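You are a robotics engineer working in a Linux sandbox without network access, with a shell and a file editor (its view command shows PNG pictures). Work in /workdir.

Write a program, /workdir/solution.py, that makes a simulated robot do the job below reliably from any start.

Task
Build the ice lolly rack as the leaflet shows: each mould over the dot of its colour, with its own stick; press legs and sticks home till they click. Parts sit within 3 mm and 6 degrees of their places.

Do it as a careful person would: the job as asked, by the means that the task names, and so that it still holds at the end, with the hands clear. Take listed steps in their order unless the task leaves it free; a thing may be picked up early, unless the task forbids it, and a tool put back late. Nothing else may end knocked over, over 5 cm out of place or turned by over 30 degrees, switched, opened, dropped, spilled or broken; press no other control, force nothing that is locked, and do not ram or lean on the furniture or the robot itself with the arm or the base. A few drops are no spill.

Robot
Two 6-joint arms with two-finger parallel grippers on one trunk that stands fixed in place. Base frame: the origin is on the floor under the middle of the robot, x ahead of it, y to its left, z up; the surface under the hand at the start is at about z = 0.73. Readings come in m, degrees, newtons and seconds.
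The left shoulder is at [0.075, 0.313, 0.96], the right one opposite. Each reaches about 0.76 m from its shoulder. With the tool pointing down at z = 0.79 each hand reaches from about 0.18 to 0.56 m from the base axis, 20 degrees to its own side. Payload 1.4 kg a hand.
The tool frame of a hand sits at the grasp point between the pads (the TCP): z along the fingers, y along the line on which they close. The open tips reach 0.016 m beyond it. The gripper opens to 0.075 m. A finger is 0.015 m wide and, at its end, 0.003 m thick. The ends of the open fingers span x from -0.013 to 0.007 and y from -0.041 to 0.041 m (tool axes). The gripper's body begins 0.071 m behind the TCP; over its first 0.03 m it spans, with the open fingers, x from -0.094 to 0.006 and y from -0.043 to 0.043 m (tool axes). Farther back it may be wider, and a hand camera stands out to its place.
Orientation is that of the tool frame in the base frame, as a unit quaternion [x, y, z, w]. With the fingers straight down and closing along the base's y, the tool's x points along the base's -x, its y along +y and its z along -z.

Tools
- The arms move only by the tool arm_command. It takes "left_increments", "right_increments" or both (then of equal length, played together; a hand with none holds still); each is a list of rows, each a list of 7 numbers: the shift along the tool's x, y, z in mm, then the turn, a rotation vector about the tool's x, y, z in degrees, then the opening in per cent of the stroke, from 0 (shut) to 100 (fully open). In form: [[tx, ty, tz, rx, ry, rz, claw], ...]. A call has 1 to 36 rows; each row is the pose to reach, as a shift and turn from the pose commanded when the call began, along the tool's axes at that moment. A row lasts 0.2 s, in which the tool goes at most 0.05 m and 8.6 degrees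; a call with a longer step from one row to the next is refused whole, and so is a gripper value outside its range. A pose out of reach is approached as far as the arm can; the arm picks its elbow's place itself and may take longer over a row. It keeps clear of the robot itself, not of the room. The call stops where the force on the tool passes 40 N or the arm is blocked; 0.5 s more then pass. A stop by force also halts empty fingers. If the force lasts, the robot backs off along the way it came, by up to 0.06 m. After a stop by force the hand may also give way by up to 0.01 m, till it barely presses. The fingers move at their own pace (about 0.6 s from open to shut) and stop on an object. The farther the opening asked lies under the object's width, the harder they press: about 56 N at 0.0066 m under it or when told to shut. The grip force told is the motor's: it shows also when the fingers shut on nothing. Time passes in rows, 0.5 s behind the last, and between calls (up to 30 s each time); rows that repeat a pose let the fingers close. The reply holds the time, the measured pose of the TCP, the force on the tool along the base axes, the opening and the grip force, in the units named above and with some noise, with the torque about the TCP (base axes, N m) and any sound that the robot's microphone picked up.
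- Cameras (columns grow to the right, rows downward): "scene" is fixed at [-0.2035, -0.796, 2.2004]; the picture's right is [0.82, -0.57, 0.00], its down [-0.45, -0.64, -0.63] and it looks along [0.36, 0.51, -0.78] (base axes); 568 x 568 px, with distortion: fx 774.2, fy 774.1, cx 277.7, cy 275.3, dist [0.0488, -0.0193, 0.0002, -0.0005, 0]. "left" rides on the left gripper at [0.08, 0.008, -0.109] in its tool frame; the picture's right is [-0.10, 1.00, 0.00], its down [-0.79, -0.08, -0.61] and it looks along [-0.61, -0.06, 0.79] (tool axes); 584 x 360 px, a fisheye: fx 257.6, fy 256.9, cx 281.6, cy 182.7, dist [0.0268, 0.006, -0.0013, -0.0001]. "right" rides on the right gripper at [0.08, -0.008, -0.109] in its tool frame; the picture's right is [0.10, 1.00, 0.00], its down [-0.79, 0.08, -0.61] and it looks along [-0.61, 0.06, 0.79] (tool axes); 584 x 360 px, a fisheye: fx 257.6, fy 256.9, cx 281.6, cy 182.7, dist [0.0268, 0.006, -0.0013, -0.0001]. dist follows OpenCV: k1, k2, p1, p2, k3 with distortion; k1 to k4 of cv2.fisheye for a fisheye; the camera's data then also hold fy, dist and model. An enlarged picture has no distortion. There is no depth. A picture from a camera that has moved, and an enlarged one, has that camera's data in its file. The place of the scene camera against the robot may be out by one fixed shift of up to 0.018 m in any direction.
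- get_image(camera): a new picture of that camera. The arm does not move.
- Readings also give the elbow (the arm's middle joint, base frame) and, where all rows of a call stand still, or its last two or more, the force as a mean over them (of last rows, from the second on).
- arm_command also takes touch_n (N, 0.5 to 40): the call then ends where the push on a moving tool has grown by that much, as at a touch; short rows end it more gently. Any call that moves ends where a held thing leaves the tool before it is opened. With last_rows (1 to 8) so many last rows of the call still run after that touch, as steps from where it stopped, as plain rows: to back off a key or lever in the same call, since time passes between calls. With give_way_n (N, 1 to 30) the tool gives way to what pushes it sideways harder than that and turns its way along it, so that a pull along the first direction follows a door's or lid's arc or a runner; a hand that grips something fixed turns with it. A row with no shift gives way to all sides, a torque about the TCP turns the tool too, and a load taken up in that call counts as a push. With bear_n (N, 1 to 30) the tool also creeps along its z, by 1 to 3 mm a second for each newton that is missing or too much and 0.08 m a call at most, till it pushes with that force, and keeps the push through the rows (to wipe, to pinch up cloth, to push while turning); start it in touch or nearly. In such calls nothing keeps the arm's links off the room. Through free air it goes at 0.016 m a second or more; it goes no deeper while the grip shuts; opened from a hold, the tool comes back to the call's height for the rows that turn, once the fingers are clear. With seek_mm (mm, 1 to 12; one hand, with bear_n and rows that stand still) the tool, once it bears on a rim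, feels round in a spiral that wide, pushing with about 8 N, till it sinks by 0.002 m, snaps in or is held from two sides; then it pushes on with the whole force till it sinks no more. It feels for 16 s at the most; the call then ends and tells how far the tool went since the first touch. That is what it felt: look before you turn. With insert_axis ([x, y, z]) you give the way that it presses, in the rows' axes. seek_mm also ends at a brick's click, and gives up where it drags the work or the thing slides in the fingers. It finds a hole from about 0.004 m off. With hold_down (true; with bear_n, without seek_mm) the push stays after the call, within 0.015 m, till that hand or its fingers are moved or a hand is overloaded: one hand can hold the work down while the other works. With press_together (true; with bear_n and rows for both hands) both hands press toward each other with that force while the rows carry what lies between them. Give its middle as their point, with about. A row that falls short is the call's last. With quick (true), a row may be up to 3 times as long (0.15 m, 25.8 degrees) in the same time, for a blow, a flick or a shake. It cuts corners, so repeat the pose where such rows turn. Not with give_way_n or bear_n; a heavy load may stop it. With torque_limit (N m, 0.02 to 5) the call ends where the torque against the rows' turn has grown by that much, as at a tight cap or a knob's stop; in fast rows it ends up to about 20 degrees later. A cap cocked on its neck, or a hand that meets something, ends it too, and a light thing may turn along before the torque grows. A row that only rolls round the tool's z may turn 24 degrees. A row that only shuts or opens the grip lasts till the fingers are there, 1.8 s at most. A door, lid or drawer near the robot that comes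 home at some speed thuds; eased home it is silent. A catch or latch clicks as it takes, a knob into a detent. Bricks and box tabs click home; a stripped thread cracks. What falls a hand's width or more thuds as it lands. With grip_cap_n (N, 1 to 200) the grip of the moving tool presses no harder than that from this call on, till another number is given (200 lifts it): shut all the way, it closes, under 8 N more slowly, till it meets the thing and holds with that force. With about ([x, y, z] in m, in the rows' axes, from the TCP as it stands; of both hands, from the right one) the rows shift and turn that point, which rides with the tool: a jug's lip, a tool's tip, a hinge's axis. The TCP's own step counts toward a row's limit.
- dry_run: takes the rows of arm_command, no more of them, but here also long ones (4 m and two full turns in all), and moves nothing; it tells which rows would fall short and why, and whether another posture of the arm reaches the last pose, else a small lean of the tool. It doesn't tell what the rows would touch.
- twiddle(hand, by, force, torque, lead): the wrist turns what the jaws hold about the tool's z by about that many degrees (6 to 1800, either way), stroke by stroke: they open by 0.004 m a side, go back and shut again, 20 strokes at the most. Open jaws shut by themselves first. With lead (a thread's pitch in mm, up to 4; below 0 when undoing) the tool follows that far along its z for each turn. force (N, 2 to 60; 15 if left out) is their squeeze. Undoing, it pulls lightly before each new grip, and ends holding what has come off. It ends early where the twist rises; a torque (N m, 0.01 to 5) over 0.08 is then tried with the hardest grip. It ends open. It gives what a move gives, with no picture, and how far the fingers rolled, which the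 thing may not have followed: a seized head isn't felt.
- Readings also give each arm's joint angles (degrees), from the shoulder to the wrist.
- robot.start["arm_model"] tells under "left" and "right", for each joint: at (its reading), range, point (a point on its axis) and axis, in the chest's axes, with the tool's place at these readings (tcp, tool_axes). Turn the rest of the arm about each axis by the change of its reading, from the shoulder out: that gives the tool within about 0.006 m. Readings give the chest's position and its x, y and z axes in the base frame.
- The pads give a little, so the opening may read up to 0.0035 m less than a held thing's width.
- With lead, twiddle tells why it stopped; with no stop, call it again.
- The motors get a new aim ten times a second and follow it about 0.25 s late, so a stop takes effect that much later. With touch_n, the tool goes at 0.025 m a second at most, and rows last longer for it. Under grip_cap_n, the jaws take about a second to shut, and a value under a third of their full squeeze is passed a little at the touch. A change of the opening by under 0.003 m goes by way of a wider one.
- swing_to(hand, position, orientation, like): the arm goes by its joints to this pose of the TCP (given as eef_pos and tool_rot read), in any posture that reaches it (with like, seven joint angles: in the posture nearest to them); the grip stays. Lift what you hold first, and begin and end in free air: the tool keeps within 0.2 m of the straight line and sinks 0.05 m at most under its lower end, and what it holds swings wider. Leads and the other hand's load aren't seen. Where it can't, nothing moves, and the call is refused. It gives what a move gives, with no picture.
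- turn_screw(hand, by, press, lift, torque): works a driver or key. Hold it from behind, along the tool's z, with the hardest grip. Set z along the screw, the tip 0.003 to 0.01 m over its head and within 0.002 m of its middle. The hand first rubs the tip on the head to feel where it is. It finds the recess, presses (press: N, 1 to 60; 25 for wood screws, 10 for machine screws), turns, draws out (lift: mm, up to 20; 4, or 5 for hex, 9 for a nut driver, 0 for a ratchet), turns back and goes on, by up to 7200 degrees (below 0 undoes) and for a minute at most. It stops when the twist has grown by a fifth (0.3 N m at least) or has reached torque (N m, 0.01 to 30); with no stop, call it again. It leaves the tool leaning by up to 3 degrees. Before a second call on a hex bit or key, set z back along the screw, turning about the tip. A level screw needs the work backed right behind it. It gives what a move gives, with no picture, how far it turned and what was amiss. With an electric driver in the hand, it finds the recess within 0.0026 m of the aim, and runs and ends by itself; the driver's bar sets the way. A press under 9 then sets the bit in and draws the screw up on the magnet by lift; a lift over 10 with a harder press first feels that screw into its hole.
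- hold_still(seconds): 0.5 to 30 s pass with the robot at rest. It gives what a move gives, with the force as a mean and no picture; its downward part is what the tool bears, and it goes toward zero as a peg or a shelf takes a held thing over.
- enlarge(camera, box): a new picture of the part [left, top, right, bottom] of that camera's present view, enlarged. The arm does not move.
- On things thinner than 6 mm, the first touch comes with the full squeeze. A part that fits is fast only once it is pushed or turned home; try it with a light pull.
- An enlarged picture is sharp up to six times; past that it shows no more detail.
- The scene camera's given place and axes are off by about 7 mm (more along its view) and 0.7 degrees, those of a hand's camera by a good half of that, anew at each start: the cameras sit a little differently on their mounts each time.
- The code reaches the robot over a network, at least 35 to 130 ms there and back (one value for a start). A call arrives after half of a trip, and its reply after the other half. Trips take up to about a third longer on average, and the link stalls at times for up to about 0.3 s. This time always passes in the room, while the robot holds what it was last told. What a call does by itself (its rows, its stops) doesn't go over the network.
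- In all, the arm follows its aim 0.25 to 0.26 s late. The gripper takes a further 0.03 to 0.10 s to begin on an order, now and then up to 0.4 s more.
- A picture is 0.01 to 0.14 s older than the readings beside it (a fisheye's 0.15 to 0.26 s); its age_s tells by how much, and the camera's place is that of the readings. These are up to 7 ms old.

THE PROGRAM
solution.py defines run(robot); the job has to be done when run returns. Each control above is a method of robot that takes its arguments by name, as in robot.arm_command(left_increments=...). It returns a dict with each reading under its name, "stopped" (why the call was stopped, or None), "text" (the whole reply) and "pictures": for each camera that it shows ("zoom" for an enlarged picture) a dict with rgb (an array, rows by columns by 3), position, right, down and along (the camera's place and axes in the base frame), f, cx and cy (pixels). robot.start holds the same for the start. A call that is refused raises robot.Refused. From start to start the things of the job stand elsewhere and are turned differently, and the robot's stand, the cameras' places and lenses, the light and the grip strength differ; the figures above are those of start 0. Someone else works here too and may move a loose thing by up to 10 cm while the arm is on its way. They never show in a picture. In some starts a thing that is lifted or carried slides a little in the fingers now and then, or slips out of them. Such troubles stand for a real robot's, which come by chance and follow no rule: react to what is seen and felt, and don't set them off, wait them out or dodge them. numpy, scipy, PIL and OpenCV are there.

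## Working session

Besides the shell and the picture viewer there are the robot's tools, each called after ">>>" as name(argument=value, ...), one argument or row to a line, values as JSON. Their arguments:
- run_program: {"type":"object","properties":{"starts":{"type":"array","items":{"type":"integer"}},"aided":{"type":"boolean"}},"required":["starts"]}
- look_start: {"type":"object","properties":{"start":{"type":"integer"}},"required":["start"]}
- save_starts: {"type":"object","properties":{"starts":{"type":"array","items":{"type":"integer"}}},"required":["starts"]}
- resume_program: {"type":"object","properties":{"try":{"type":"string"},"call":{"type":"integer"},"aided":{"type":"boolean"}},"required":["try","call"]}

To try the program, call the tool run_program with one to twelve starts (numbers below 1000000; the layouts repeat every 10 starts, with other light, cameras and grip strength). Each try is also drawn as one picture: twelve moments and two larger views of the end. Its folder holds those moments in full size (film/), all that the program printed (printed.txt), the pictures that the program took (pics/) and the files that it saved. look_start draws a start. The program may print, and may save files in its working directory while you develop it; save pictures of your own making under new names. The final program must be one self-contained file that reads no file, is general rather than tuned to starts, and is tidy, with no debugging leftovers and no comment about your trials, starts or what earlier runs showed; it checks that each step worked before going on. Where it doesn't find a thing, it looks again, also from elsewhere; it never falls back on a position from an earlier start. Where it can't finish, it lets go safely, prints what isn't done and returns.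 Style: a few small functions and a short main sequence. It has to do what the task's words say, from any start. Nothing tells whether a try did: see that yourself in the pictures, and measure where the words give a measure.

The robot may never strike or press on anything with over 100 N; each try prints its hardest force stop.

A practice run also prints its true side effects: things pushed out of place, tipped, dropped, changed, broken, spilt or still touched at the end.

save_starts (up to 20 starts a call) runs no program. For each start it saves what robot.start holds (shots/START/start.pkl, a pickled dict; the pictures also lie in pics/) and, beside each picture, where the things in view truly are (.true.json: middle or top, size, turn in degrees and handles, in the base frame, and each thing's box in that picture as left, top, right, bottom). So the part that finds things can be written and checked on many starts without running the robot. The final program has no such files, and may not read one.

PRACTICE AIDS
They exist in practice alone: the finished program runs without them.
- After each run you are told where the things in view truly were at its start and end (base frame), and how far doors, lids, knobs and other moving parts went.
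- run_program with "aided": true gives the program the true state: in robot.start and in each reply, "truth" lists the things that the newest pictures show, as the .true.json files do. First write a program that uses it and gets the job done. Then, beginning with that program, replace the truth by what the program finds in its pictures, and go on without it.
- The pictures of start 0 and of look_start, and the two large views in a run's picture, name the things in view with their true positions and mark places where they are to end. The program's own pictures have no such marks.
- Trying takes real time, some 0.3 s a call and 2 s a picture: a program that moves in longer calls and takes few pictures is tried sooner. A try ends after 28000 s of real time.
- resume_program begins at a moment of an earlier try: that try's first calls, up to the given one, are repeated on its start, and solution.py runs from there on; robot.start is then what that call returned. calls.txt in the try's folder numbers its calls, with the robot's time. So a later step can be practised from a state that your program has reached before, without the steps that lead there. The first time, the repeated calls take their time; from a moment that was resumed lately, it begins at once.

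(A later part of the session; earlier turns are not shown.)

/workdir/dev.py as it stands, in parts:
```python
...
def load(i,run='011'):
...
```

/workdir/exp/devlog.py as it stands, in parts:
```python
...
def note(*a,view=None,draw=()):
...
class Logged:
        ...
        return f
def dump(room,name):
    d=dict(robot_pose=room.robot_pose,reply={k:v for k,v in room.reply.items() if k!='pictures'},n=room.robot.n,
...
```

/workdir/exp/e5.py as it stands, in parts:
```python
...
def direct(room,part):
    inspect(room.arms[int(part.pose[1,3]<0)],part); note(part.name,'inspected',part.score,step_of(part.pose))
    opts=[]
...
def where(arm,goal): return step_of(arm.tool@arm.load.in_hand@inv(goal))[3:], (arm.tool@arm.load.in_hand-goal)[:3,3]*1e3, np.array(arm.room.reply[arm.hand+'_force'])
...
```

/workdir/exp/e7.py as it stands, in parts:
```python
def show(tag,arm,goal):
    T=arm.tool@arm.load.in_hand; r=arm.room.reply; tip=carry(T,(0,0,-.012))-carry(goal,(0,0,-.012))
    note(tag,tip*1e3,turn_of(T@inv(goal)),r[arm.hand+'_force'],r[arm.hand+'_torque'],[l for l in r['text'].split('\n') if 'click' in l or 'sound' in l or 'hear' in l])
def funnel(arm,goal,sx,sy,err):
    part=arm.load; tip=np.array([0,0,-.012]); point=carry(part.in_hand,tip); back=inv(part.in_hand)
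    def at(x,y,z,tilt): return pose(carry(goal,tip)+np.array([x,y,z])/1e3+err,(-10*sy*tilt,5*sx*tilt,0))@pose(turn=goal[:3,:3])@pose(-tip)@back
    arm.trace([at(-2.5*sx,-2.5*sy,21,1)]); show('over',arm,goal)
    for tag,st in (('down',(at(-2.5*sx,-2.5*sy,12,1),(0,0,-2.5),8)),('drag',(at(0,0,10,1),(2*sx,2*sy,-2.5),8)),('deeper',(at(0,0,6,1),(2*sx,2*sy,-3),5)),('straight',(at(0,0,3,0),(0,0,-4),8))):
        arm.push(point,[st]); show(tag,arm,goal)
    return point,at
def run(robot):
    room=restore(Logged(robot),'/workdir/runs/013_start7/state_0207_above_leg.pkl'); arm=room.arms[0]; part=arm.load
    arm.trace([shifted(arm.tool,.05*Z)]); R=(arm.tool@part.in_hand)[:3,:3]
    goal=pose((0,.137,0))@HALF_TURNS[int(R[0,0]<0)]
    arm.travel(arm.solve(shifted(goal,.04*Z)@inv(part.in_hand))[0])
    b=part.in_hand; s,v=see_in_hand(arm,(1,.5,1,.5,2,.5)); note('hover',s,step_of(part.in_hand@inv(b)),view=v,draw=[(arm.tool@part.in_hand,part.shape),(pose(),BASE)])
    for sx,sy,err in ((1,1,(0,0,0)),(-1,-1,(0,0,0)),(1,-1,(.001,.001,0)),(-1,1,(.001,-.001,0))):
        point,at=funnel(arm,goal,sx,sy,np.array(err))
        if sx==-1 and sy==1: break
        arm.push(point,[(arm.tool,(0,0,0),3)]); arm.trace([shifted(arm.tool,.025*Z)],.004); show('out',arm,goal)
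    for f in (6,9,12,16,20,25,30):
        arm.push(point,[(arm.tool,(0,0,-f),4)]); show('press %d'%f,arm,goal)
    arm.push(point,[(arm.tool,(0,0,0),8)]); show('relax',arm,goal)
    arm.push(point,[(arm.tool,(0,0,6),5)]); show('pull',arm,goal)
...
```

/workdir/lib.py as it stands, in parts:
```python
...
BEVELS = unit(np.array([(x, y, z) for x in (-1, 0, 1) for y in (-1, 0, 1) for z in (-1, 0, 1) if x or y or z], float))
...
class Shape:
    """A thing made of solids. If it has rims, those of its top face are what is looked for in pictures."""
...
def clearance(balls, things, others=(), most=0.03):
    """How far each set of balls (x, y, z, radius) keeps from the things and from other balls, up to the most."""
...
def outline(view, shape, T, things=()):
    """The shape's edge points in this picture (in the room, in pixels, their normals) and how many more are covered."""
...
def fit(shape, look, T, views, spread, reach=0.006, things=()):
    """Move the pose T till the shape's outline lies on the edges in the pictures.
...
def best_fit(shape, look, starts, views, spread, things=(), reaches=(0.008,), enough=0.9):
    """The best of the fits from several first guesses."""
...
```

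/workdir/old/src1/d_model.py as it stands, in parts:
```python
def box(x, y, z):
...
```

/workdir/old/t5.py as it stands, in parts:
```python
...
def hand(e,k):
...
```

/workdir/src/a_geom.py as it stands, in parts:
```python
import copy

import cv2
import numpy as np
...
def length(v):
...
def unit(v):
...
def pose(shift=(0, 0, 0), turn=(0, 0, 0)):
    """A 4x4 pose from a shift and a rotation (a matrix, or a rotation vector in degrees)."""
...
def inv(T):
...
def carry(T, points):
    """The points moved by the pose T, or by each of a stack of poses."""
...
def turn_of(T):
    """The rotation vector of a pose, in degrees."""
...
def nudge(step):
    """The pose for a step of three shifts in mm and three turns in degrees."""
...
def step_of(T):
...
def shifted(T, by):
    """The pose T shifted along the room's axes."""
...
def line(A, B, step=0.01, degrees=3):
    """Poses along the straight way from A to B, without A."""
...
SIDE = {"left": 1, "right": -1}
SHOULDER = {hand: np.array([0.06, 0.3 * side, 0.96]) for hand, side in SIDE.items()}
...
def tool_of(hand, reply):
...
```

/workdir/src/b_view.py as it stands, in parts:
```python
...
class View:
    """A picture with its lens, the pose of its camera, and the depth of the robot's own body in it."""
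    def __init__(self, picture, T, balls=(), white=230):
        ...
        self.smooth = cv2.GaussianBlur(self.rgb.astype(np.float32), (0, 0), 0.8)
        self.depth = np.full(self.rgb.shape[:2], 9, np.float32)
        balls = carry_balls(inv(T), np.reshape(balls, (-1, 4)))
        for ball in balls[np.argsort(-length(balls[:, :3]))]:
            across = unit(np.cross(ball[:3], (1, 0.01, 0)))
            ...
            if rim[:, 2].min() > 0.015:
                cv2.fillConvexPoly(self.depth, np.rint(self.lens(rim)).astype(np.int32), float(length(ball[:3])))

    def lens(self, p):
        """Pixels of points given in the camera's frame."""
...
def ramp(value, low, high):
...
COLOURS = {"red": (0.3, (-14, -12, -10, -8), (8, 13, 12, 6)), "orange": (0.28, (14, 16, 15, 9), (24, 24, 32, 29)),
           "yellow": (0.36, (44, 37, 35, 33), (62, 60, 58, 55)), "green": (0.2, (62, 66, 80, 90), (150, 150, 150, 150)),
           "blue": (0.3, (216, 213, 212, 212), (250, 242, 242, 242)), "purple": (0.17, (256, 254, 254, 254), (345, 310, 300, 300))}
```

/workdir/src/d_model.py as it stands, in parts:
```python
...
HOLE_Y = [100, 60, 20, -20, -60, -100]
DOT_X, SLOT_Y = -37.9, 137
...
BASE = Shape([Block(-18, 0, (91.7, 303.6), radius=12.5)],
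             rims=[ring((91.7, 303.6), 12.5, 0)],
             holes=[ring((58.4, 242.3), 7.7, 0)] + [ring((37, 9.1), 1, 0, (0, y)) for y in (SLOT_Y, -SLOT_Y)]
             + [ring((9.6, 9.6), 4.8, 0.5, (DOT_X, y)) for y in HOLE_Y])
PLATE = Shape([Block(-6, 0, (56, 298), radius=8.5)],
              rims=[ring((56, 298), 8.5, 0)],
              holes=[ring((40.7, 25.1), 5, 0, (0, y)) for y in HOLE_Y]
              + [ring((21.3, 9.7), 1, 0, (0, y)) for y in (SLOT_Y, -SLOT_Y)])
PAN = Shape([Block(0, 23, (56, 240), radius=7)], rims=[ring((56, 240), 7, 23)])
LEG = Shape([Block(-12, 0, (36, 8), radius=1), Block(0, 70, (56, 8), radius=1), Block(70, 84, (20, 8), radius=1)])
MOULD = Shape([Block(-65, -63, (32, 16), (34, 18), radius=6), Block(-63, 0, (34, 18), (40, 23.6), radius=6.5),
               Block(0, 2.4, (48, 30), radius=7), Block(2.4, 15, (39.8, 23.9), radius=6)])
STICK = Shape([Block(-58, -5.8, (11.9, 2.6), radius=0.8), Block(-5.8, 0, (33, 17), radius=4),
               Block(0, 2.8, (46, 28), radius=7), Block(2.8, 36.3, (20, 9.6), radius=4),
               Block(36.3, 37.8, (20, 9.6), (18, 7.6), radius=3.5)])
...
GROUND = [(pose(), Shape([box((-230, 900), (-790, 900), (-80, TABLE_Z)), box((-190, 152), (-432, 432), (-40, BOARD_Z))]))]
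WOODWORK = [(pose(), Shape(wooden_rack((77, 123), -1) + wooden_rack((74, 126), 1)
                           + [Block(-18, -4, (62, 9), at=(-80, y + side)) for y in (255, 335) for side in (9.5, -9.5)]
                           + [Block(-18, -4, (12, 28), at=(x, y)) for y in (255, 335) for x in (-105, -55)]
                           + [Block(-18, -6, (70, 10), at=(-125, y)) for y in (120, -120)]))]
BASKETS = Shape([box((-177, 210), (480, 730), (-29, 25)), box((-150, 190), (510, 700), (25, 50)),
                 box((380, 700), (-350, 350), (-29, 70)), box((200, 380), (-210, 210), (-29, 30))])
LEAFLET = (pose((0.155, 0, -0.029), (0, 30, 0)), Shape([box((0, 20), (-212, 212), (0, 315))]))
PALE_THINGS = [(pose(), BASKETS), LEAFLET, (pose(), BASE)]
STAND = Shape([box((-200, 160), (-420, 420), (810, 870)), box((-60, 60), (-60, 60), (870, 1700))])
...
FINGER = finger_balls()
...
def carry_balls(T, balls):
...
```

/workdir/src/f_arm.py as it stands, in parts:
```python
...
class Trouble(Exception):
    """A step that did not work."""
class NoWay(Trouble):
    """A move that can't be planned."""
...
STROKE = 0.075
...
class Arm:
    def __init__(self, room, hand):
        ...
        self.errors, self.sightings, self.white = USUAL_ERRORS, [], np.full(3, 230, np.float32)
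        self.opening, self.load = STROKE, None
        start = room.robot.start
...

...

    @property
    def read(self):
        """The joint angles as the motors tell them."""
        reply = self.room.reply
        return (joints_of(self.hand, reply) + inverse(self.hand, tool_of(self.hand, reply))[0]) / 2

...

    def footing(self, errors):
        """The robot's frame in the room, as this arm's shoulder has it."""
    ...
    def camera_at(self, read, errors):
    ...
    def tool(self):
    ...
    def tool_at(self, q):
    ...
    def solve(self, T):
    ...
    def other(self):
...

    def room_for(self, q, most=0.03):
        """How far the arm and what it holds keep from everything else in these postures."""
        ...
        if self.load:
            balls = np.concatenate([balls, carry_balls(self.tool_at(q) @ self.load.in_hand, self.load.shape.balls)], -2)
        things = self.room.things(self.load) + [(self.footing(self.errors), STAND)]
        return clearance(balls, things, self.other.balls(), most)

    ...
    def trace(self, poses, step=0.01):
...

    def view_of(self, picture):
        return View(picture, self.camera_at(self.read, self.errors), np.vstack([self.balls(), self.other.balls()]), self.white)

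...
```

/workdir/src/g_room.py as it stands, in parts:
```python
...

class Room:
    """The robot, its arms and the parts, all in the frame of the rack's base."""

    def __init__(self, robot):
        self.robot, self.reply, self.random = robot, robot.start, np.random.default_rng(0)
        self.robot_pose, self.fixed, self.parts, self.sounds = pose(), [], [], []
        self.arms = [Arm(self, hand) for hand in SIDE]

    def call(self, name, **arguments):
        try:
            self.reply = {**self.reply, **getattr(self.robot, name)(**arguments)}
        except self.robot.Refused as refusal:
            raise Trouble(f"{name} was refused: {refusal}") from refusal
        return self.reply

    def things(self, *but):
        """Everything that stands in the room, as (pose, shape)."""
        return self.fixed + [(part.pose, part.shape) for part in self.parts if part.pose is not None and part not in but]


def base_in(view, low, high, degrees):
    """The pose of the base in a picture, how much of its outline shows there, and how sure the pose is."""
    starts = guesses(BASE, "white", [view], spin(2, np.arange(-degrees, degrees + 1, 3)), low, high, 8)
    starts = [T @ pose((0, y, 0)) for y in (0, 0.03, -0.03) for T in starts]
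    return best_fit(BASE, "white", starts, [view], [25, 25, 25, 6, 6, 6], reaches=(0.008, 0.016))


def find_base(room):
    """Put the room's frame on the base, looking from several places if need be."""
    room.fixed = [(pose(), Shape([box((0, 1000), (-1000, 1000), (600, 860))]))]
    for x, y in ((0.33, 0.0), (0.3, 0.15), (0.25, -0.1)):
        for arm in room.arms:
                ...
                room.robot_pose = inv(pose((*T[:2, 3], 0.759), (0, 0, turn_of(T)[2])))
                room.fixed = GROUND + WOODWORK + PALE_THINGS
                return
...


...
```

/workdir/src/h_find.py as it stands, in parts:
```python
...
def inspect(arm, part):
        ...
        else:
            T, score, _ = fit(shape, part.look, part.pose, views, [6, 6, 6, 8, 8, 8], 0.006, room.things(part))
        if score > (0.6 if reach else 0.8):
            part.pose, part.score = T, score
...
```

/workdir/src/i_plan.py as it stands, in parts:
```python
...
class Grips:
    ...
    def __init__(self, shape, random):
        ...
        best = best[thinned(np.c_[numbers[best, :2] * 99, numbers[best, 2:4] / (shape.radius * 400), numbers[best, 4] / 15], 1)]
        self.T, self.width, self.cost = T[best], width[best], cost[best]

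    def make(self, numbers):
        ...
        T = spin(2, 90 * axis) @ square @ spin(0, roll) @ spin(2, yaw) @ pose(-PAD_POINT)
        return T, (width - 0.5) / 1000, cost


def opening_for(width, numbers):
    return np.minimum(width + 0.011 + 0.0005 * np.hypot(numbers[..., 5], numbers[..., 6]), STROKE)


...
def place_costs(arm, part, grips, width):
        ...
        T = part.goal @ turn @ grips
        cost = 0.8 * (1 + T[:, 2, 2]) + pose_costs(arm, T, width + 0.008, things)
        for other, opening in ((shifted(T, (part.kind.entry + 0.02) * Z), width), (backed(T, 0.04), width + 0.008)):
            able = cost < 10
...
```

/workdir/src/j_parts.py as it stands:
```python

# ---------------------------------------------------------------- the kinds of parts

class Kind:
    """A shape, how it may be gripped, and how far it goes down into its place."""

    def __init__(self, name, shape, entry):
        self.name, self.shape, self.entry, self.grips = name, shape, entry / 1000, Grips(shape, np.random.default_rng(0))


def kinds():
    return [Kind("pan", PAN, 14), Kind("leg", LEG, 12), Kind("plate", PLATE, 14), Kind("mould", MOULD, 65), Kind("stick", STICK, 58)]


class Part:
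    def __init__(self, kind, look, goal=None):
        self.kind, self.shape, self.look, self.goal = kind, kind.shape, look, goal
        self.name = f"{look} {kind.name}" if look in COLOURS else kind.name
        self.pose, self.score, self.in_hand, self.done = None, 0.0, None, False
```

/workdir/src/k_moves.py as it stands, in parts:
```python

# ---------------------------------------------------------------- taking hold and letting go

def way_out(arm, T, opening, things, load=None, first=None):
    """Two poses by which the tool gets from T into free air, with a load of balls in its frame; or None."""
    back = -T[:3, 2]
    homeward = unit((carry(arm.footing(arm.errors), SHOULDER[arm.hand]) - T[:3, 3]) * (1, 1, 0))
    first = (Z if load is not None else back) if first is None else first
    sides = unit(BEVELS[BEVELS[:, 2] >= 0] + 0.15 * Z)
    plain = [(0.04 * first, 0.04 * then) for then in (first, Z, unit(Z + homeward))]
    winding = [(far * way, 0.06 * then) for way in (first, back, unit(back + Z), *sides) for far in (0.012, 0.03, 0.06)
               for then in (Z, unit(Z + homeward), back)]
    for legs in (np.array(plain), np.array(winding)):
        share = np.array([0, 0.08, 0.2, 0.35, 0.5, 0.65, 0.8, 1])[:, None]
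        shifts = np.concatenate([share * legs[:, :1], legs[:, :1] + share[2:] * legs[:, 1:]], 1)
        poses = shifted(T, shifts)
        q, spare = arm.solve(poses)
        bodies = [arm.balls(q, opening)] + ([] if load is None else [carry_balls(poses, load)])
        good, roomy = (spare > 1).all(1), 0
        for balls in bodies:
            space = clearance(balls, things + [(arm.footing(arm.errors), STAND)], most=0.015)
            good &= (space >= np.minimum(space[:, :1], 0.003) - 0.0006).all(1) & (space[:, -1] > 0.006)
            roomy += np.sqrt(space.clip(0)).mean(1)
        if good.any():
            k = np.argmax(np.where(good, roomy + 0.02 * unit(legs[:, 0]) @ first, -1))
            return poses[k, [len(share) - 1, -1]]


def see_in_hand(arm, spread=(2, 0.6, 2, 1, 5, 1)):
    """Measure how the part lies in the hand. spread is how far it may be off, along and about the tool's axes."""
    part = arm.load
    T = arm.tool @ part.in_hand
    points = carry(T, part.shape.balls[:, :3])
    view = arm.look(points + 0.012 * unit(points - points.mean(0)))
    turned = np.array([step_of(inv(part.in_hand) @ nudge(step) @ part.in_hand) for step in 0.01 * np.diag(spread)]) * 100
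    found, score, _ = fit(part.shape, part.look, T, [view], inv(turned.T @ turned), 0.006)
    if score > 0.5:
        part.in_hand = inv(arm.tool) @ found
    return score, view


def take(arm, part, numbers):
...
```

```bash
cd /workdir; python3 - <<'E'
p='src/g_room.py'; s=open(p).read()
a=s.index('class Room:'); b=s.index('def base_in(')
s=s[:a]+'''class Room:
    """The robot, its arms and the parts, all in the frame that the rack's base has at the start."""

    def __init__(self, robot):
        self.robot, self.reply, self.random = robot, robot.start, np.random.default_rng(0)
        self.robot_pose, self.fixed, self.parts, self.sounds = pose(), [], [], ""
        self.arms = [Arm(self, hand) for hand in SIDE]

    def call(self, name, **arguments):
        try:
            reply = getattr(self.robot, name)(**arguments)
        except self.robot.Refused as refusal:
            raise Trouble(f"{name} was refused: {refusal}") from refusal
        self.reply = {**self.reply, **reply}
        self.sounds += " ".join(line for line in reply["text"].splitlines() if line.startswith("heard"))
        return self.reply

    def things(self, *but):
        """Everything that stands in the room or is held, as (pose, shape)."""
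        for arm in self.arms:
            if arm.load:
                arm.load.pose = arm.tool @ arm.in_hand
        return self.fixed + [(part.pose, part.shape) for part in self.parts if part.pose is not None and part not in but]

    @property
    def rack(self):
        """The base and the parts that sit on it."""
        return [part for part in self.parts if part.done]


'''+s[b:]
s=s.replace("room.fixed = GROUND + WOODWORK + PALE_THINGS","room.fixed = GROUND + WOODWORK + PALE_THINGS + [(pose(), Shape([box((-200, 350), (-700, 600), (-29, 85))]))]")
open(p,'w').write(s)
p='src/d_model.py'; s=open(p).read()
s=s.replace("PALE_THINGS = [(pose(), BASKETS), LEAFLET, (pose(), BASE)]","PALE_THINGS = [(pose(), BASKETS), LEAFLET]")
open(p,'w').write(s)
p='src/f_arm.py'; s=open(p).read()
s=s.replace("self.opening, self.load = STROKE, None","self.opening, self.load, self.in_hand = STROKE, None, None")
s=s.replace('''carry_balls(self.tool_at(q) @ self.load.in_hand, self.load.shape.balls)], -2)
        things = self.room.things(self.load) + [(self.footing(self.errors), STAND)]
        return clearance(balls, things, self.other.balls(), most)''','''carry_balls(self.tool_at(q) @ self.in_hand, self.load.shape.balls)], -2)
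        return clearance(balls, self.room.things(self.load) + self.stand, self.other.balls(), most)''')
s=s.replace('''    def room_for(self''','''    @property
    def stand(self):
        return [(self.footing(self.errors), STAND)]

    def room_for(self''')
open(p,'w').write(s)

p='src/i_plan.py'; s=open(p).read()
s=s.replace("things + [(arm.footing(arm.errors), STAND)]","things + arm.stand")
s=s.replace("        self.T, self.width, self.cost = T[best], width[best], cost[best]\n","        self.T, self.width, self.cost, self.shared = T[best], width[best], cost[best], {}\n")
s=s.replace('''def opening_for(''','''    def beside(self, grip, width):
        """The cost of each grip for a second hand, while one hand has the part by this grip."""
        key = grip.round(4).tobytes()
        if key not in self.shared:
            first = np.vstack([hand_balls(grip, width), hand_balls(grip, width + 0.011), hand_balls(backed(grip, 0.025), width + 0.011)])
            free, space = np.arange(len(self.T)), np.full(len(self.T), 0.012)
            for by, wider in ((0, 0.011), (0, 0), (0.025, 0.011)):
                second = hand_balls(backed(self.T[free], by), self.width[free] + wider)
                space[free] = np.minimum(space[free], clearance(second, [], first, 0.012))
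                free = free[space[free] > 0.003]
            self.shared[key] = np.where(space > 0.003, 1.5 + self.cost + 0.005 / space.clip(0.003), 99)
        return self.shared[key]


def opening_for(''').replace("        return T, (width - 0.5) / 1000, cost\n\n\n    def beside","        return T, (width - 0.5) / 1000, cost\n\n    def beside")
s=s.replace('''        cost = 0.8 * (1 + T[:, 2, 2]) + pose_costs(arm, T, width + 0.008, things)
''','''        cost = 0.8 * (1 + T[:, 2, 2]) + ramp(arm.solve(T)[0][:, 2], 60, 30) + pose_costs(arm, T, width + 0.008, things)
''')
s+='''

def onward_costs(arm, part):
    """The cost of bringing the part to its place once the arm has it, for each grip, with one handover at the most."""
    grips = part.kind.grips
    own, others = (place_costs(hand, part, grips.T, grips.width).min(0) for hand in (arm, arm.other))
    best = np.argsort(others + grips.cost)[:120:3]
    passed = [grips.beside(grips.T[k], grips.width[k]) - grips.cost + grips.cost[k] + others[k] for k in best]
    return np.minimum(own, np.min(passed, 0))


def meeting(giver, grip, width):
    """A pose in the air at which the giver's load can be taken with a grip, or None."""
    room, taker, part = giver.room, giver.other, giver.load
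    places = carry(room.robot_pose, room.random.uniform((0.2, -0.22, 0.86), (0.46, 0.22, 1.08), (3, len(ANY_TURNS), 3)))
    poses = shifted(ANY_TURNS, places).reshape(-1, 4, 4)
    ends = [(giver, inv(giver.in_hand), 0), (taker, grip, 0), (taker, grip, 0.06), (giver, inv(giver.in_hand), 0.05)]
    for arm, T, by in ends:
        poses = poses[arm.solve(backed(poses @ T, by))[1] > 5]
    postures = [arm.solve(backed(poses @ T, by)) for arm, T, by in ends]
    cost = sum(3 / spare + ramp(q[:, 2], 60, 30) for q, spare in postures) + 4 * poses[:, 2, 3]
    cost += length(postures[0][0] - giver.q) / 300 + ramp(np.abs(carry(inv(part.base.pose), poses[:, :3, 3])[:, 0]), 0.1, 0.06)
    things = room.things(part)
    for k in np.argsort(cost)[:150]:
        given, taken, coming, going = (arm.balls(q[k], wide) for (arm, _, _), (q, _), wide in zip(
            ends, postures, np.array([giver.width, width, width, giver.width]) + 0.011))
        bodies = np.vstack([given, taken, coming, going, carry_balls(poses[k], part.shape.balls)])
        apart = min(clearance(a[None, 2 * len(FINGER):], [], b[2 * len(FINGER):])[0] for a, b in ((given, taken), (given, coming), (going, taken)))
        if apart > 0.015 and clearance(bodies[None], things + giver.stand)[0] > 0.025:
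            return poses[k]
'''
open(p,'w').write(s)

open('src/j_parts.py','w').write('''

# ---------------------------------------------------------------- the kinds of parts

class Kind:
    """A shape, the ways to grip it, and how it goes into its place.

    entry is how far it goes down in all, and snug how much of that is a close fit. nose is the height in the shape of
    the edge that meets the rim. tilt is how it is held meanwhile, in degrees about x and y.
    """

    def __init__(self, name, shape, look, entry=0, snug=0, nose=0, tilt=(0, 0), clicks=False):
        self.name, self.shape, self.look, self.tilt, self.clicks = name, shape, look, np.array(tilt), clicks
        self.entry, self.snug, self.nose = entry / 1000, snug / 1000, nose / 1000 * Z

    @functools.cached_property
    def grips(self):
        return Grips(self.shape, np.random.default_rng(0))


class Part:
    def __init__(self, kind, base=None, y=0, z=0, colour=None):
        self.kind, self.shape, self.look = kind, kind.shape, colour or kind.look
        self.name = f"{colour} {kind.name}" if colour else kind.name
        self.base, self.seat = base or self, pose((0, y / 1000, z / 1000))
        self.pose, self.score, self.done = None, 0.0, False

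    @property
    def goal(self):
        return self.base.pose @ self.seat


def leaflet_steps(colours):
    """The parts for each step of the leaflet, given the colours of the dots."""
    base = Part(Kind("base", BASE, "white"))
    base.pose, base.score, base.done = pose(), 1.0, True
    pan = Kind("pan", PAN, "grey", 12.5, 12.5, 0, (1.5, 5))
    leg = Kind("leg", LEG, "grey", 12, 12, -12, (8, 5), clicks=True)
    plate = Kind("plate", PLATE, "white", 14, 14, -6, (0, -5))
    mould = Kind("mould", MOULD, None, 65)
    stick = Kind("stick", STICK, None, 58, 5.8, -5.8, (3, 4), clicks=True)
    return [[base], [Part(pan, base, 0, -12.5)], [Part(leg, base, y, 0) for y in (SLOT_Y, -SLOT_Y)], [Part(plate, base, 0, 76)],
            [Part(mould, base, y, 76, colour) for y, colour in zip(HOLE_Y, colours)],
            [Part(stick, base, y, 91, colour) for y, colour in zip(HOLE_Y, colours)]]
''')
s=open('src/a_geom.py').read().replace("import copy\n","import copy\nimport functools\n"); open('src/a_geom.py','w').write(s)

open('src/k_moves.py','w').write('''

# ---------------------------------------------------------------- taking hold and letting go

def way_out(arm, T, opening, things, load=None):
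    """Two poses by which the tool gets from T into free air, with a load of balls in its frame; or None."""
    back = -T[:3, 2]
    homeward = unit((carry(arm.footing(arm.errors), SHOULDER[arm.hand]) - T[:3, 3]) * (1, 1, 0))
    first = back if load is None else Z
    sides = unit(BEVELS[BEVELS[:, 2] >= 0] + 0.15 * Z)
    plain = [(0.035 * first, 0.03 * then) for then in (first, Z, unit(Z + homeward))]
    winding = [(far * way, 0.06 * then) for way in (first, back, unit(back + Z), *sides) for far in (0.012, 0.03, 0.06)
               for then in (Z, unit(Z + homeward), back)]
    for legs in (np.array(plain), np.array(winding)):
        share = np.array([0, 0.08, 0.2, 0.35, 0.5, 0.65, 0.8, 1])[:, None]
        shifts = np.concatenate([share * legs[:, :1], legs[:, :1] + share[2:] * legs[:, 1:]], 1)
        poses = shifted(T, shifts)
        q, spare = arm.solve(poses)
        bodies = [arm.balls(q, opening)] + ([] if load is None else [carry_balls(poses, load)])
        good, roomy = (spare > 1).all(1), 0
        for balls in bodies:
            space = clearance(balls, things + arm.stand, arm.other.balls(), 0.015)
            good &= (space >= np.minimum(space[:, :1], 0.003) - 0.0006).all(1) & (space[:, -1] > 0.006)
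            roomy += np.sqrt(space.clip(0)).mean(1)
        if good.any():
            k = np.argmax(np.where(good, roomy + 0.02 * unit(legs[:, 0]) @ first, -1))
            return poses[k, [len(share) - 1, -1]]


def close_up(arm, shape, T):
    points = carry(T, shape.balls[:, :3])
    return arm.look(points + 0.014 * unit(points - points.mean(0)))


def see_in_hand(arm):
    """Measure how the load lies in the hand."""
    part, T = arm.load, arm.tool @ arm.in_hand
    view = close_up(arm, part.shape, T)
    pad = inv(arm.in_hand) @ pose(PAD_POINT)
    turned = np.array([step_of(pad @ nudge(step) @ inv(pad)) for step in 0.01 * np.diag((3, 0.8, 3, 1.5, 6, 1.5))]) * 100
    slips = [T @ pad @ nudge((x, 0, z, 0, turn, 0)) @ inv(pad) for turn in (0, 8, -8, 20, -20, 35, -35)
             for x, z in ((0, 0), (0, 7), (7, 0), (-7, 0))]
    found, score, _ = best_fit(part.shape, part.look, slips, [view], inv(turned.T @ turned), reaches=(0.006,), enough=0.7)
    note("in hand", score, step_of(inv(T @ pad) @ found @ pad) if score else "", arm.width, view=view, draw=[(T if found is None else found, part.shape)])
    if score < 0.4:
        raise Trouble(f"the {part.name} is not seen in the hand")
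    arm.in_hand = inv(arm.tool) @ found


def grasp(arm, part, grip, way_in, square):
    """Go to a part, see just where it is, and shut the fingers on it. square is the grip without its skew."""
    planned = part.pose
    arm.travel(arm.solve(way_in[1])[0])
    view = close_up(arm, part.shape, planned)
    T, score, _ = best_fit(part.shape, part.look, [planned], [view], [2.5] * 6, arm.room.things(part), (0.005, 0.009), 0.7)
    note("pre-grasp", score, step_of(inv(planned) @ T) if score else "", view=view, draw=[(planned if T is None else T, part.shape)])
    if score < 0.5:
        raise Trouble(f"the {part.name} is no longer where it was")
    arm.trace([T @ inv(planned) @ way_in[0], T @ grip], 0.006)
    arm.settle(T @ grip)
    miss = step_of(inv(arm.tool) @ T @ grip)
    arm.set_opening(0)
    note("gripped", miss, arm.width)
    arm.load, arm.in_hand = part, nudge(miss * (1, 0, 1, 0, 1, 0)) @ inv(square)
    return T @ inv(planned)


def pick_up(arm, part, numbers):
    """Pick a part up with a grip. Returns False, with nothing touched, if there is no way to it."""
    arm.other.park()
    things = arm.room.things(part)
    (grip, square), (width, _), _ = part.kind.grips.make(numbers * np.array([[1] * 7, [1] * 5 + [0] * 2]))
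    opening = opening_for(width, numbers)
    way_in = way_out(arm, part.pose @ grip, opening, things + [(part.pose, part.shape)])
    lift = way_out(arm, part.pose @ grip, width, things, carry_balls(inv(grip), part.shape.balls))
    if way_in is None or lift is None:
        return False
    arm.set_opening(opening)
    arm.trace(grasp(arm, part, grip, way_in, square) @ lift, 0.008)
    see_in_hand(arm)
    return True


def let_go(arm):
    """Open the fingers a little and draw the hand away."""
    arm.room.things()
    arm.set_opening(arm.width + 0.012)
    arm.load = None
    way = way_out(arm, arm.tool, arm.opening, arm.room.things())
    arm.trace([backed(arm.tool, 0.05)] if way is None else way, 0.008)


def hand_over(giver, grip, width, T):
    """Pass the load to the other hand, which takes it with a grip at the pose T."""
    taker, part = giver.other, giver.load
    taker.park()
    giver.travel(giver.solve(T @ inv(giver.in_hand))[0])
    see_in_hand(giver)
    taker.set_opening(width + 0.012)
    part.pose = giver.tool @ giver.in_hand
    grasp(taker, part, grip, [backed(part.pose @ grip, by) for by in (0.03, 0.06)], grip)
    let_go(giver)
    see_in_hand(taker)


def fetch(room, part):
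    """Pick the part up in the way that suits the rest of its journey best."""
    options, grips = [], part.kind.grips
    for arm in room.arms:
        numbers, costs = pick_grips(arm, part, room.things(part))
        numbers, costs = numbers[costs < 10][:40], costs[costs < 10][:40]
        if len(numbers):
            T, width, _ = grips.make(numbers * (1, 1, 1, 1, 1, 0, 0))
            onward = place_costs(arm, part, T, width).min(0)
            if (costs + onward).min() > costs[0] + 2.5:
                after = onward_costs(arm.other, part)
                onward = np.minimum(onward, [(grips.beside(*grip) + after).min() for grip in zip(T, width)])
            options += zip(costs + onward, [arm] * len(T), numbers)
    for cost, arm, numbers in sorted(options, key=lambda option: option[0])[:20]:
        note("try", arm.hand, cost, numbers)
        if cost < 20 and pick_up(arm, part, numbers):
            return arm
    raise NoWay(f"neither hand can get at the {part.name}")


def ready_hand(arm):
    """Pass the load from hand to hand till it is held so that it can go into its place."""
    part, grips = arm.load, arm.load.kind.grips
    for _ in range(5):
        grip, width = inv(arm.in_hand), max(arm.width, 0) + 0.001
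        own = place_costs(arm, part, grip[None], np.array([width])).min()
        passed = grips.beside(grip, width) + onward_costs(arm.other, part) if own > 2.5 else np.zeros(0)
        meetings = ((k, meeting(arm, grips.T[k], grips.width[k])) for k in np.argsort(passed)[:30] if passed[k] < (own if own < 10 else 20))
        k, T = next(((k, T) for k, T in meetings if T is not None), (None, None))
        note("own", own, "pass", None if k is None else (passed[k], grips.width[k], step_of(grips.T[k]), step_of(T)))
        if T is None and own < 10:
            return arm
        if T is None:
            break
        hand_over(arm, grips.T[k], grips.width[k], T)
        arm = arm.other
    raise NoWay(f"the {part.name} can't be brought into a fitting grip")
''')

open('src/l_place.py','w').write('''

# ---------------------------------------------------------------- putting a part in its place

def move_rack(room, change):
    for part in room.rack:
        part.pose = change @ part.pose


def sight_rack(arm, goal):
    """From near the load's place, see where the rack stands now."""
    room, part = arm.room, arm.load
    top = [other for other in room.rack if other.look == "white"][-1]
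    offsets = room.random.uniform((-0.1, -0.1, 0.03), (0.1, 0.1, 0.09), (150, 3)) + part.kind.entry * Z
    tools = shifted(goal, offsets) @ inv(arm.in_hand)
    q, spare = arm.solve(tools)
    view, worth = View(arm.room.robot.start["pictures"][arm.hand], arm.camera_at(arm.read, arm.errors), arm.balls()), []
    camera, things = inv(arm.tool) @ view.T, room.things(part, top)
    for k in np.flatnonzero((spare > 3) & (arm.room_for(q, 0.02) > 0.015))[:30]:
        view.T = tools[k] @ camera
        points = outline(view, top.shape, top.pose, things + [(tools[k] @ arm.in_hand, part.shape)])[0]
        worth.append((len(points) * (0.25 - length(offsets[k, :2])), k, points))
    _, k, points = max(worth, key=lambda entry: entry[0])
    arm.travel(q[k])
    view = arm.look(np.vstack([points + 0.012, points - 0.012]))
    starts = [top.pose @ nudge((x, y, 0, 0, 0, 0)) for x, y in ((0, 0), (12, 0), (-12, 0), (0, 12), (0, -12))]
    T, score, _ = best_fit(top.shape, top.look, starts, [view], [15, 15, 0.7, 0.2, 0.2, 5], room.things(top), (0.005, 0.012), 0.7)
    note("rack", score, step_of(inv(top.pose) @ T), view=view, draw=[(T, top.shape)])
    if score < 0.5:
        raise Trouble("the rack is no longer where it was")
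    move_rack(room, T @ inv(top.pose))


def tilted(kind, goal, signs, aside, height, share=1.0):
    """The part's pose with its nose set aside and raised from its place, and with one corner leading."""
    turn = share * kind.tilt * signs[::-1] * (-1, 1)
    return pose(carry(goal, kind.nose) + (*(aside * signs), height), (*turn, 0)) @ pose(turn=goal[:3, :3]) @ pose(-kind.nose)


def offset(arm, goal):
    """How far the load's nose is from its place."""
    nose = arm.load.kind.nose
    return carry(arm.tool @ arm.in_hand, nose) - carry(goal, nose)


def ease_in(arm, goal, signs):
    """Set a corner of the load into its seat, draw it to the seat's sides and set it upright. Tells if it sank in."""
    kind, back = arm.load.kind, inv(arm.in_hand)
    nose, depth = carry(arm.in_hand, kind.nose), kind.snug - 0.005
    over = tilted(kind, goal, signs, -0.002, kind.snug + 0.007) @ back
    arm.trace([shifted(over, (kind.entry - kind.snug + 0.005) * Z), over], 0.005)
    arm.settle(over)
    show("over", arm, goal)
    arm.push(nose, [(shifted(over, -0.007 * Z), -2 * Z, 6)])
    force = np.zeros(2)
    for _ in range(5):
        show("feel", arm, goal)
        off = offset(arm, goal)
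        if off[2] < depth + 0.0018 or np.abs(off[:2]).max() > 0.007:
            break
        force = (force + np.where(off[:2] * signs < 0.0015, 0.7, -1.2)).clip(-1.2, 2.4)
        arm.push(nose, [(tilted(kind, goal, signs, 0, depth) @ back, (*(force * signs), -2.5), 5)])
    off = offset(arm, goal)
    if off[2] > depth + 0.0018:
        return False
    arm.push(nose, [(shifted(goal, (*off[:2], depth)) @ back, -1.5 * Z, 7)])
    show("upright", arm, goal)
    return True


def press(arm, goal, force):
    """Press the load straight down."""
    now = shifted(goal, offset(arm, goal)) @ inv(arm.in_hand)
    arm.push(carry(arm.in_hand, arm.load.kind.nose), [(now, -force * Z, 4)])
    show("press %g" % force, arm, goal)


def relax(arm):
    arm.push(np.zeros(3), [(arm.tool, np.zeros(3), 5)])


def leading_corners(arm, goal):
    """The four corners that may lead, the easiest for the arm first."""
    kind, corners = arm.load.kind, np.array([(1, 1), (-1, -1), (1, -1), (-1, 1)])
    poses = np.array([tilted(kind, goal, signs, -0.002, height) for height in (kind.snug, kind.entry + 0.012) for signs in corners])
    costs = pose_costs(arm, poses @ inv(arm.in_hand), arm.width, arm.room.things(arm.load)).reshape(2, 4).sum(0)
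    return corners[np.argsort(costs)]


def put_in(arm):
    """Bring the load into its place and let go of it there."""
    room, part, kind = arm.room, arm.load, arm.load.kind
    arm.other.park()
    turn = HALF_TURNS[place_costs(arm, part, inv(arm.in_hand)[None], np.array([arm.width]))[:, 0].argmin()]
    for attempt in range(4):
        sight_rack(arm, part.goal @ turn)
        goal = part.goal @ turn
        arm.travel(arm.solve(shifted(goal, (kind.entry + 0.018) * Z) @ inv(arm.in_hand))[0], 0.012)
        see_in_hand(arm)
        dump(room, "above " + part.name)
        room.sounds = ""
        if not kind.snug:
            arm.settle(shifted(goal, (kind.entry + 0.018) * Z) @ inv(arm.in_hand), 0.0015)
            arm.trace([goal @ inv(arm.in_hand)], 0.006)
        if not kind.snug or ease_in(arm, goal, leading_corners(arm, goal)[attempt]):
            for force in (4, 8, 12, 17, 23, 30) if kind.clicks else (3, 5):
                if "snap" not in room.sounds:
                    press(arm, goal, force)
        home = "snap" in room.sounds if kind.clicks else offset(arm, goal)[2] < 0.003
        relax(arm)
        show("relaxed", arm, goal)
        if home:
            part.done = True
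            let_go(arm)
            part.pose = goal
            return
        arm.trace([shifted(arm.tool, (kind.entry + 0.018 - offset(arm, goal)[2]) * Z)], 0.005)
    raise Trouble(f"the {part.name} does not go into its place")
''')
p='exp/devlog.py'; s=open(p).read()
a=s.index('def dump(')
s=s[:a]+'''def show(tag,arm,goal):
    T=arm.tool@arm.in_hand; r=arm.room.reply
    note('  ',tag,offset(arm,goal)*1e3,turn_of(T@inv(goal)),r[arm.hand+'_force'],arm.room.sounds)
def dump(room,name):
    d=dict(robot_pose=room.robot_pose,reply={k:v for k,v in room.reply.items() if k!='pictures'},n=room.robot.n,
      arms=[dict({k:v for k,v in a.__dict__.items() if k not in('room','load')},load=room.parts.index(a.load) if a.load else None) for a in room.arms],
      parts=[{k:v for k,v in p.__dict__.items() if k not in('kind','shape','base')} for p in room.parts])
    for a in d['arms']:
        v=copy.copy(a['fisheye']); v.smooth=v.depth=v.rgb=None; a['fisheye']=v.__dict__
    pickle.dump(d,open('state_%04d_%s.pkl'%(room.robot.n,name.replace(' ','_')),'wb'))
def restore(robot,path):
    d=pickle.load(open(path,'rb'))
    room=Room.__new__(Room); room.robot=robot; room.reply={**d['reply']}; room.random=np.random.default_rng(0); room.sounds=''; room.robot_pose=d['robot_pose']; robot.n=d['n']
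    room.fixed=GROUND+WOODWORK+PALE_THINGS; room.arms=[]; room.steps=leaflet_steps(list(COLOURS)); room.parts=sum(room.steps,[])
    if len(d['parts'])==16:
        for p,s in zip(room.parts[1:],d['parts']): p.pose,p.score=s['pose'],s['score']
    else:
        for p,s in zip(room.parts,d['parts']): p.__dict__.update(s)
    for s in d['arms']:
        a=Arm.__new__(Arm); a.__dict__.update(s); a.room=room; v=View.__new__(View); v.__dict__.update(s['fisheye']); a.fisheye=v; a.load=None if s['load'] is None else room.parts[s['load']]; room.arms.append(a); a.__dict__.setdefault('aim',tool_of(a.hand,room.reply)); a.__dict__.setdefault('in_hand',None)
    _ROOM[0]=room
    return room
'''
open(p,'w').write(s)
p='src/h_find.py'; s=open(p).read()
s=s.replace('''            T, score, _ = fit(shape, part.look, part.pose, views, [6, 6, 6, 8, 8, 8], 0.006, room.things(part))
''','''            starts = [part.pose] + [part.pose @ pose((0, 0, 0.07), (180, 0, 0))] * (shape is LEG)
            T, score, _ = best_fit(shape, part.look, starts, views, [6, 6, 6, 8, 8, 8], room.things(part), (0.006,), 1)
''')
open(p,'w').write(s)
p='src/f_arm.py'; s=open(p).read()
s=s.replace('''    def view_of(self''','''    def own_view(self):
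        """A blank picture that tells what the camera has in sight past the fingers."""
        return self.view_of(self.blank)

    def view_of(self''')
open(p,'w').write(s.replace('''    def own_view(self):
        """A blank picture that tells what the camera has in sight past the fingers."""
        return self.view_of(self.blank)

''',''))
E
python3 - <<'E'
p='/workdir/src/l_place.py'; s=open(p).read()
s=s.replace('''    view, worth = View(arm.room.robot.start["pictures"][arm.hand], arm.camera_at(arm.read, arm.errors), arm.balls()), []
''','''    view, worth = arm.fisheye.moved(arm.camera_at(arm.read, arm.errors), arm.balls()), []
''')
open(p,'w').write(s)
p='/workdir/src/b_view.py'; s=open(p).read()
s=s.replace('''        self.depth = np.full(self.rgb.shape[:2], 9, np.float32)
        balls = carry_balls(inv(T), np.reshape(balls, (-1, 4)))
''','''        self.depth = self.depth_of(balls)

    def depth_of(self, balls):
        depth, balls = np.full(self.size[::-1], 9, np.float32), carry_balls(inv(self.T), np.reshape(balls, (-1, 4)))
''')
s=s.replace('''                cv2.fillConvexPoly(self.depth, np.rint(self.lens(rim)).astype(np.int32), float(length(ball[:3])))
''','''                cv2.fillConvexPoly(depth, np.rint(self.lens(rim)).astype(np.int32), float(length(ball[:3])))
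        return depth

    def moved(self, T, balls=()):
        """The same lens at another pose, to tell what it has in sight there."""
        view = copy.copy(self)
        view.T = T
        view.depth = view.depth_of(balls)
        return view
''')
open(p,'w').write(s)
E
cat > exp/e8.py <<'E'
def check(arm,part):
    for v in close_views(arm,carry(part.pose,part.shape.balls[:,:3]),1,part):
        T,s,_=fit(part.shape,part.look,part.pose,[v],[3,3,5,3,3,3],.006,arm.room.things(part)); note('after',s,step_of(inv(part.pose)@T),view=v,draw=[(T,part.shape)])
def do(room,part):
    note('=====',part.name)
    arm=next((a for a in room.arms if a.load is part),None)
    if arm is None:
        inspect(room.arms[int(part.pose[1,3]<0)],part); note('inspected',part.score,step_of(part.pose))
        arm=fetch(room,part); dump(room,'held '+part.name)
    arm=ready_hand(arm); put_in(arm); check(arm,part); dump(room,'done '+part.name)
def run(robot):
    room=restore(Logged(robot),'/workdir/runs/013_start7/state_0143_surveyed.pkl')
    try:
        for part in room.parts[1:7]:
            if not part.done: do(room,part)
    except Exception: traceback.print_exc()
E
./build.sh exp/devlog.py exp/e8.py
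```

```text
(no output)
```

>>> resume_program(
  try="013_start7",
  call=143,
)

```text
start 7: the program ran to its end; ended at 441 s after 149 calls; force stops 0; side effects: lolly leg0 is still touched; picture: runs/018_start7/film.png
truly, at the start (base frame, m): drip pan middle [0.376, -0.415, 0.752], turned 85.0 degrees; rack plate middle [0.28, -0.01, 0.756], turned -90.0 degrees; lolly mould middle [0.299, 0.206, 0.781], turned 94.0 degrees; lolly mould middle [0.584, 0.318, 0.77], turned 89.0 degrees; lolly mould middle [0.525, -0.129, 0.781], turned 139.0 degrees; lolly mould middle [0.25, 0.317, 0.781], turned 132.0 degrees; lolly mould middle [0.392, 0.39, 0.781], turned 38.0 degrees; lolly mould middle [0.511, 0.014, 0.781], turned 26.0 degrees; rack leg middle [0.325, 0.325, 0.791], turned -90.0 degrees; rack leg middle [0.325, 0.245, 0.791], turned -90.0 degrees; lolly stick middle [0.556, -0.507, 0.747], turned 50.0 degrees; lolly stick middle [0.297, -0.284, 0.758], turned 174.0 degrees; lolly stick middle [0.25, -0.364, 0.758], turned 92.0 degrees; lolly stick middle [0.399, -0.247, 0.758], turned -141.0 degrees; lolly stick middle [0.459, -0.265, 0.758], turned 59.0 degrees; lolly stick middle [0.569, -0.394, 0.752], turned 179.0 degrees
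truly, at the end (base frame, m): drip pan middle [0.404, -0.01, 0.758], turned -90.0 degrees; rack plate middle [0.28, -0.01, 0.756], turned -90.0 degrees; lolly mould middle [0.299, 0.206, 0.781], turned 94.0 degrees; lolly mould middle [0.584, 0.318, 0.77], turned 89.0 degrees; lolly mould middle [0.525, -0.129, 0.781], turned 139.0 degrees; lolly mould middle [0.25, 0.317, 0.781], turned 132.0 degrees; lolly mould middle [0.392, 0.39, 0.781], turned 38.0 degrees; lolly mould middle [0.511, 0.014, 0.781], turned 26.0 degrees; rack leg middle [0.385, 0.13, 0.845], turned -90.0 degrees; rack leg middle [0.325, 0.245, 0.791], turned -90.0 degrees; lolly stick middle [0.556, -0.507, 0.747], turned 50.0 degrees; lolly stick middle [0.297, -0.284, 0.758], turned 174.0 degrees; lolly stick middle [0.25, -0.364, 0.758], turned 92.0 degrees; lolly stick middle [0.399, -0.247, 0.758], turned -141.0 degrees; lolly stick middle [0.459, -0.265, 0.758], turned 59.0 degrees; lolly stick middle [0.569, -0.394, 0.752], turned 179.0 degrees
Traceback (most recent call last):
  File "solution.py", line 1575, in run
    if not part.done: do(room,part)
                      ~~^^^^^^^^^^^
  File "solution.py", line 1570, in do
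    arm=ready_hand(arm); put_in(arm); check(arm,part); dump(room,'done '+part.name)
                         ~~~~~~^^^^^
  File "solution.py", line 1513, in put_in
    raise Trouble(f"the {part.name} does not go into its place")
<run_path>.Trouble: the leg does not go into its place
```

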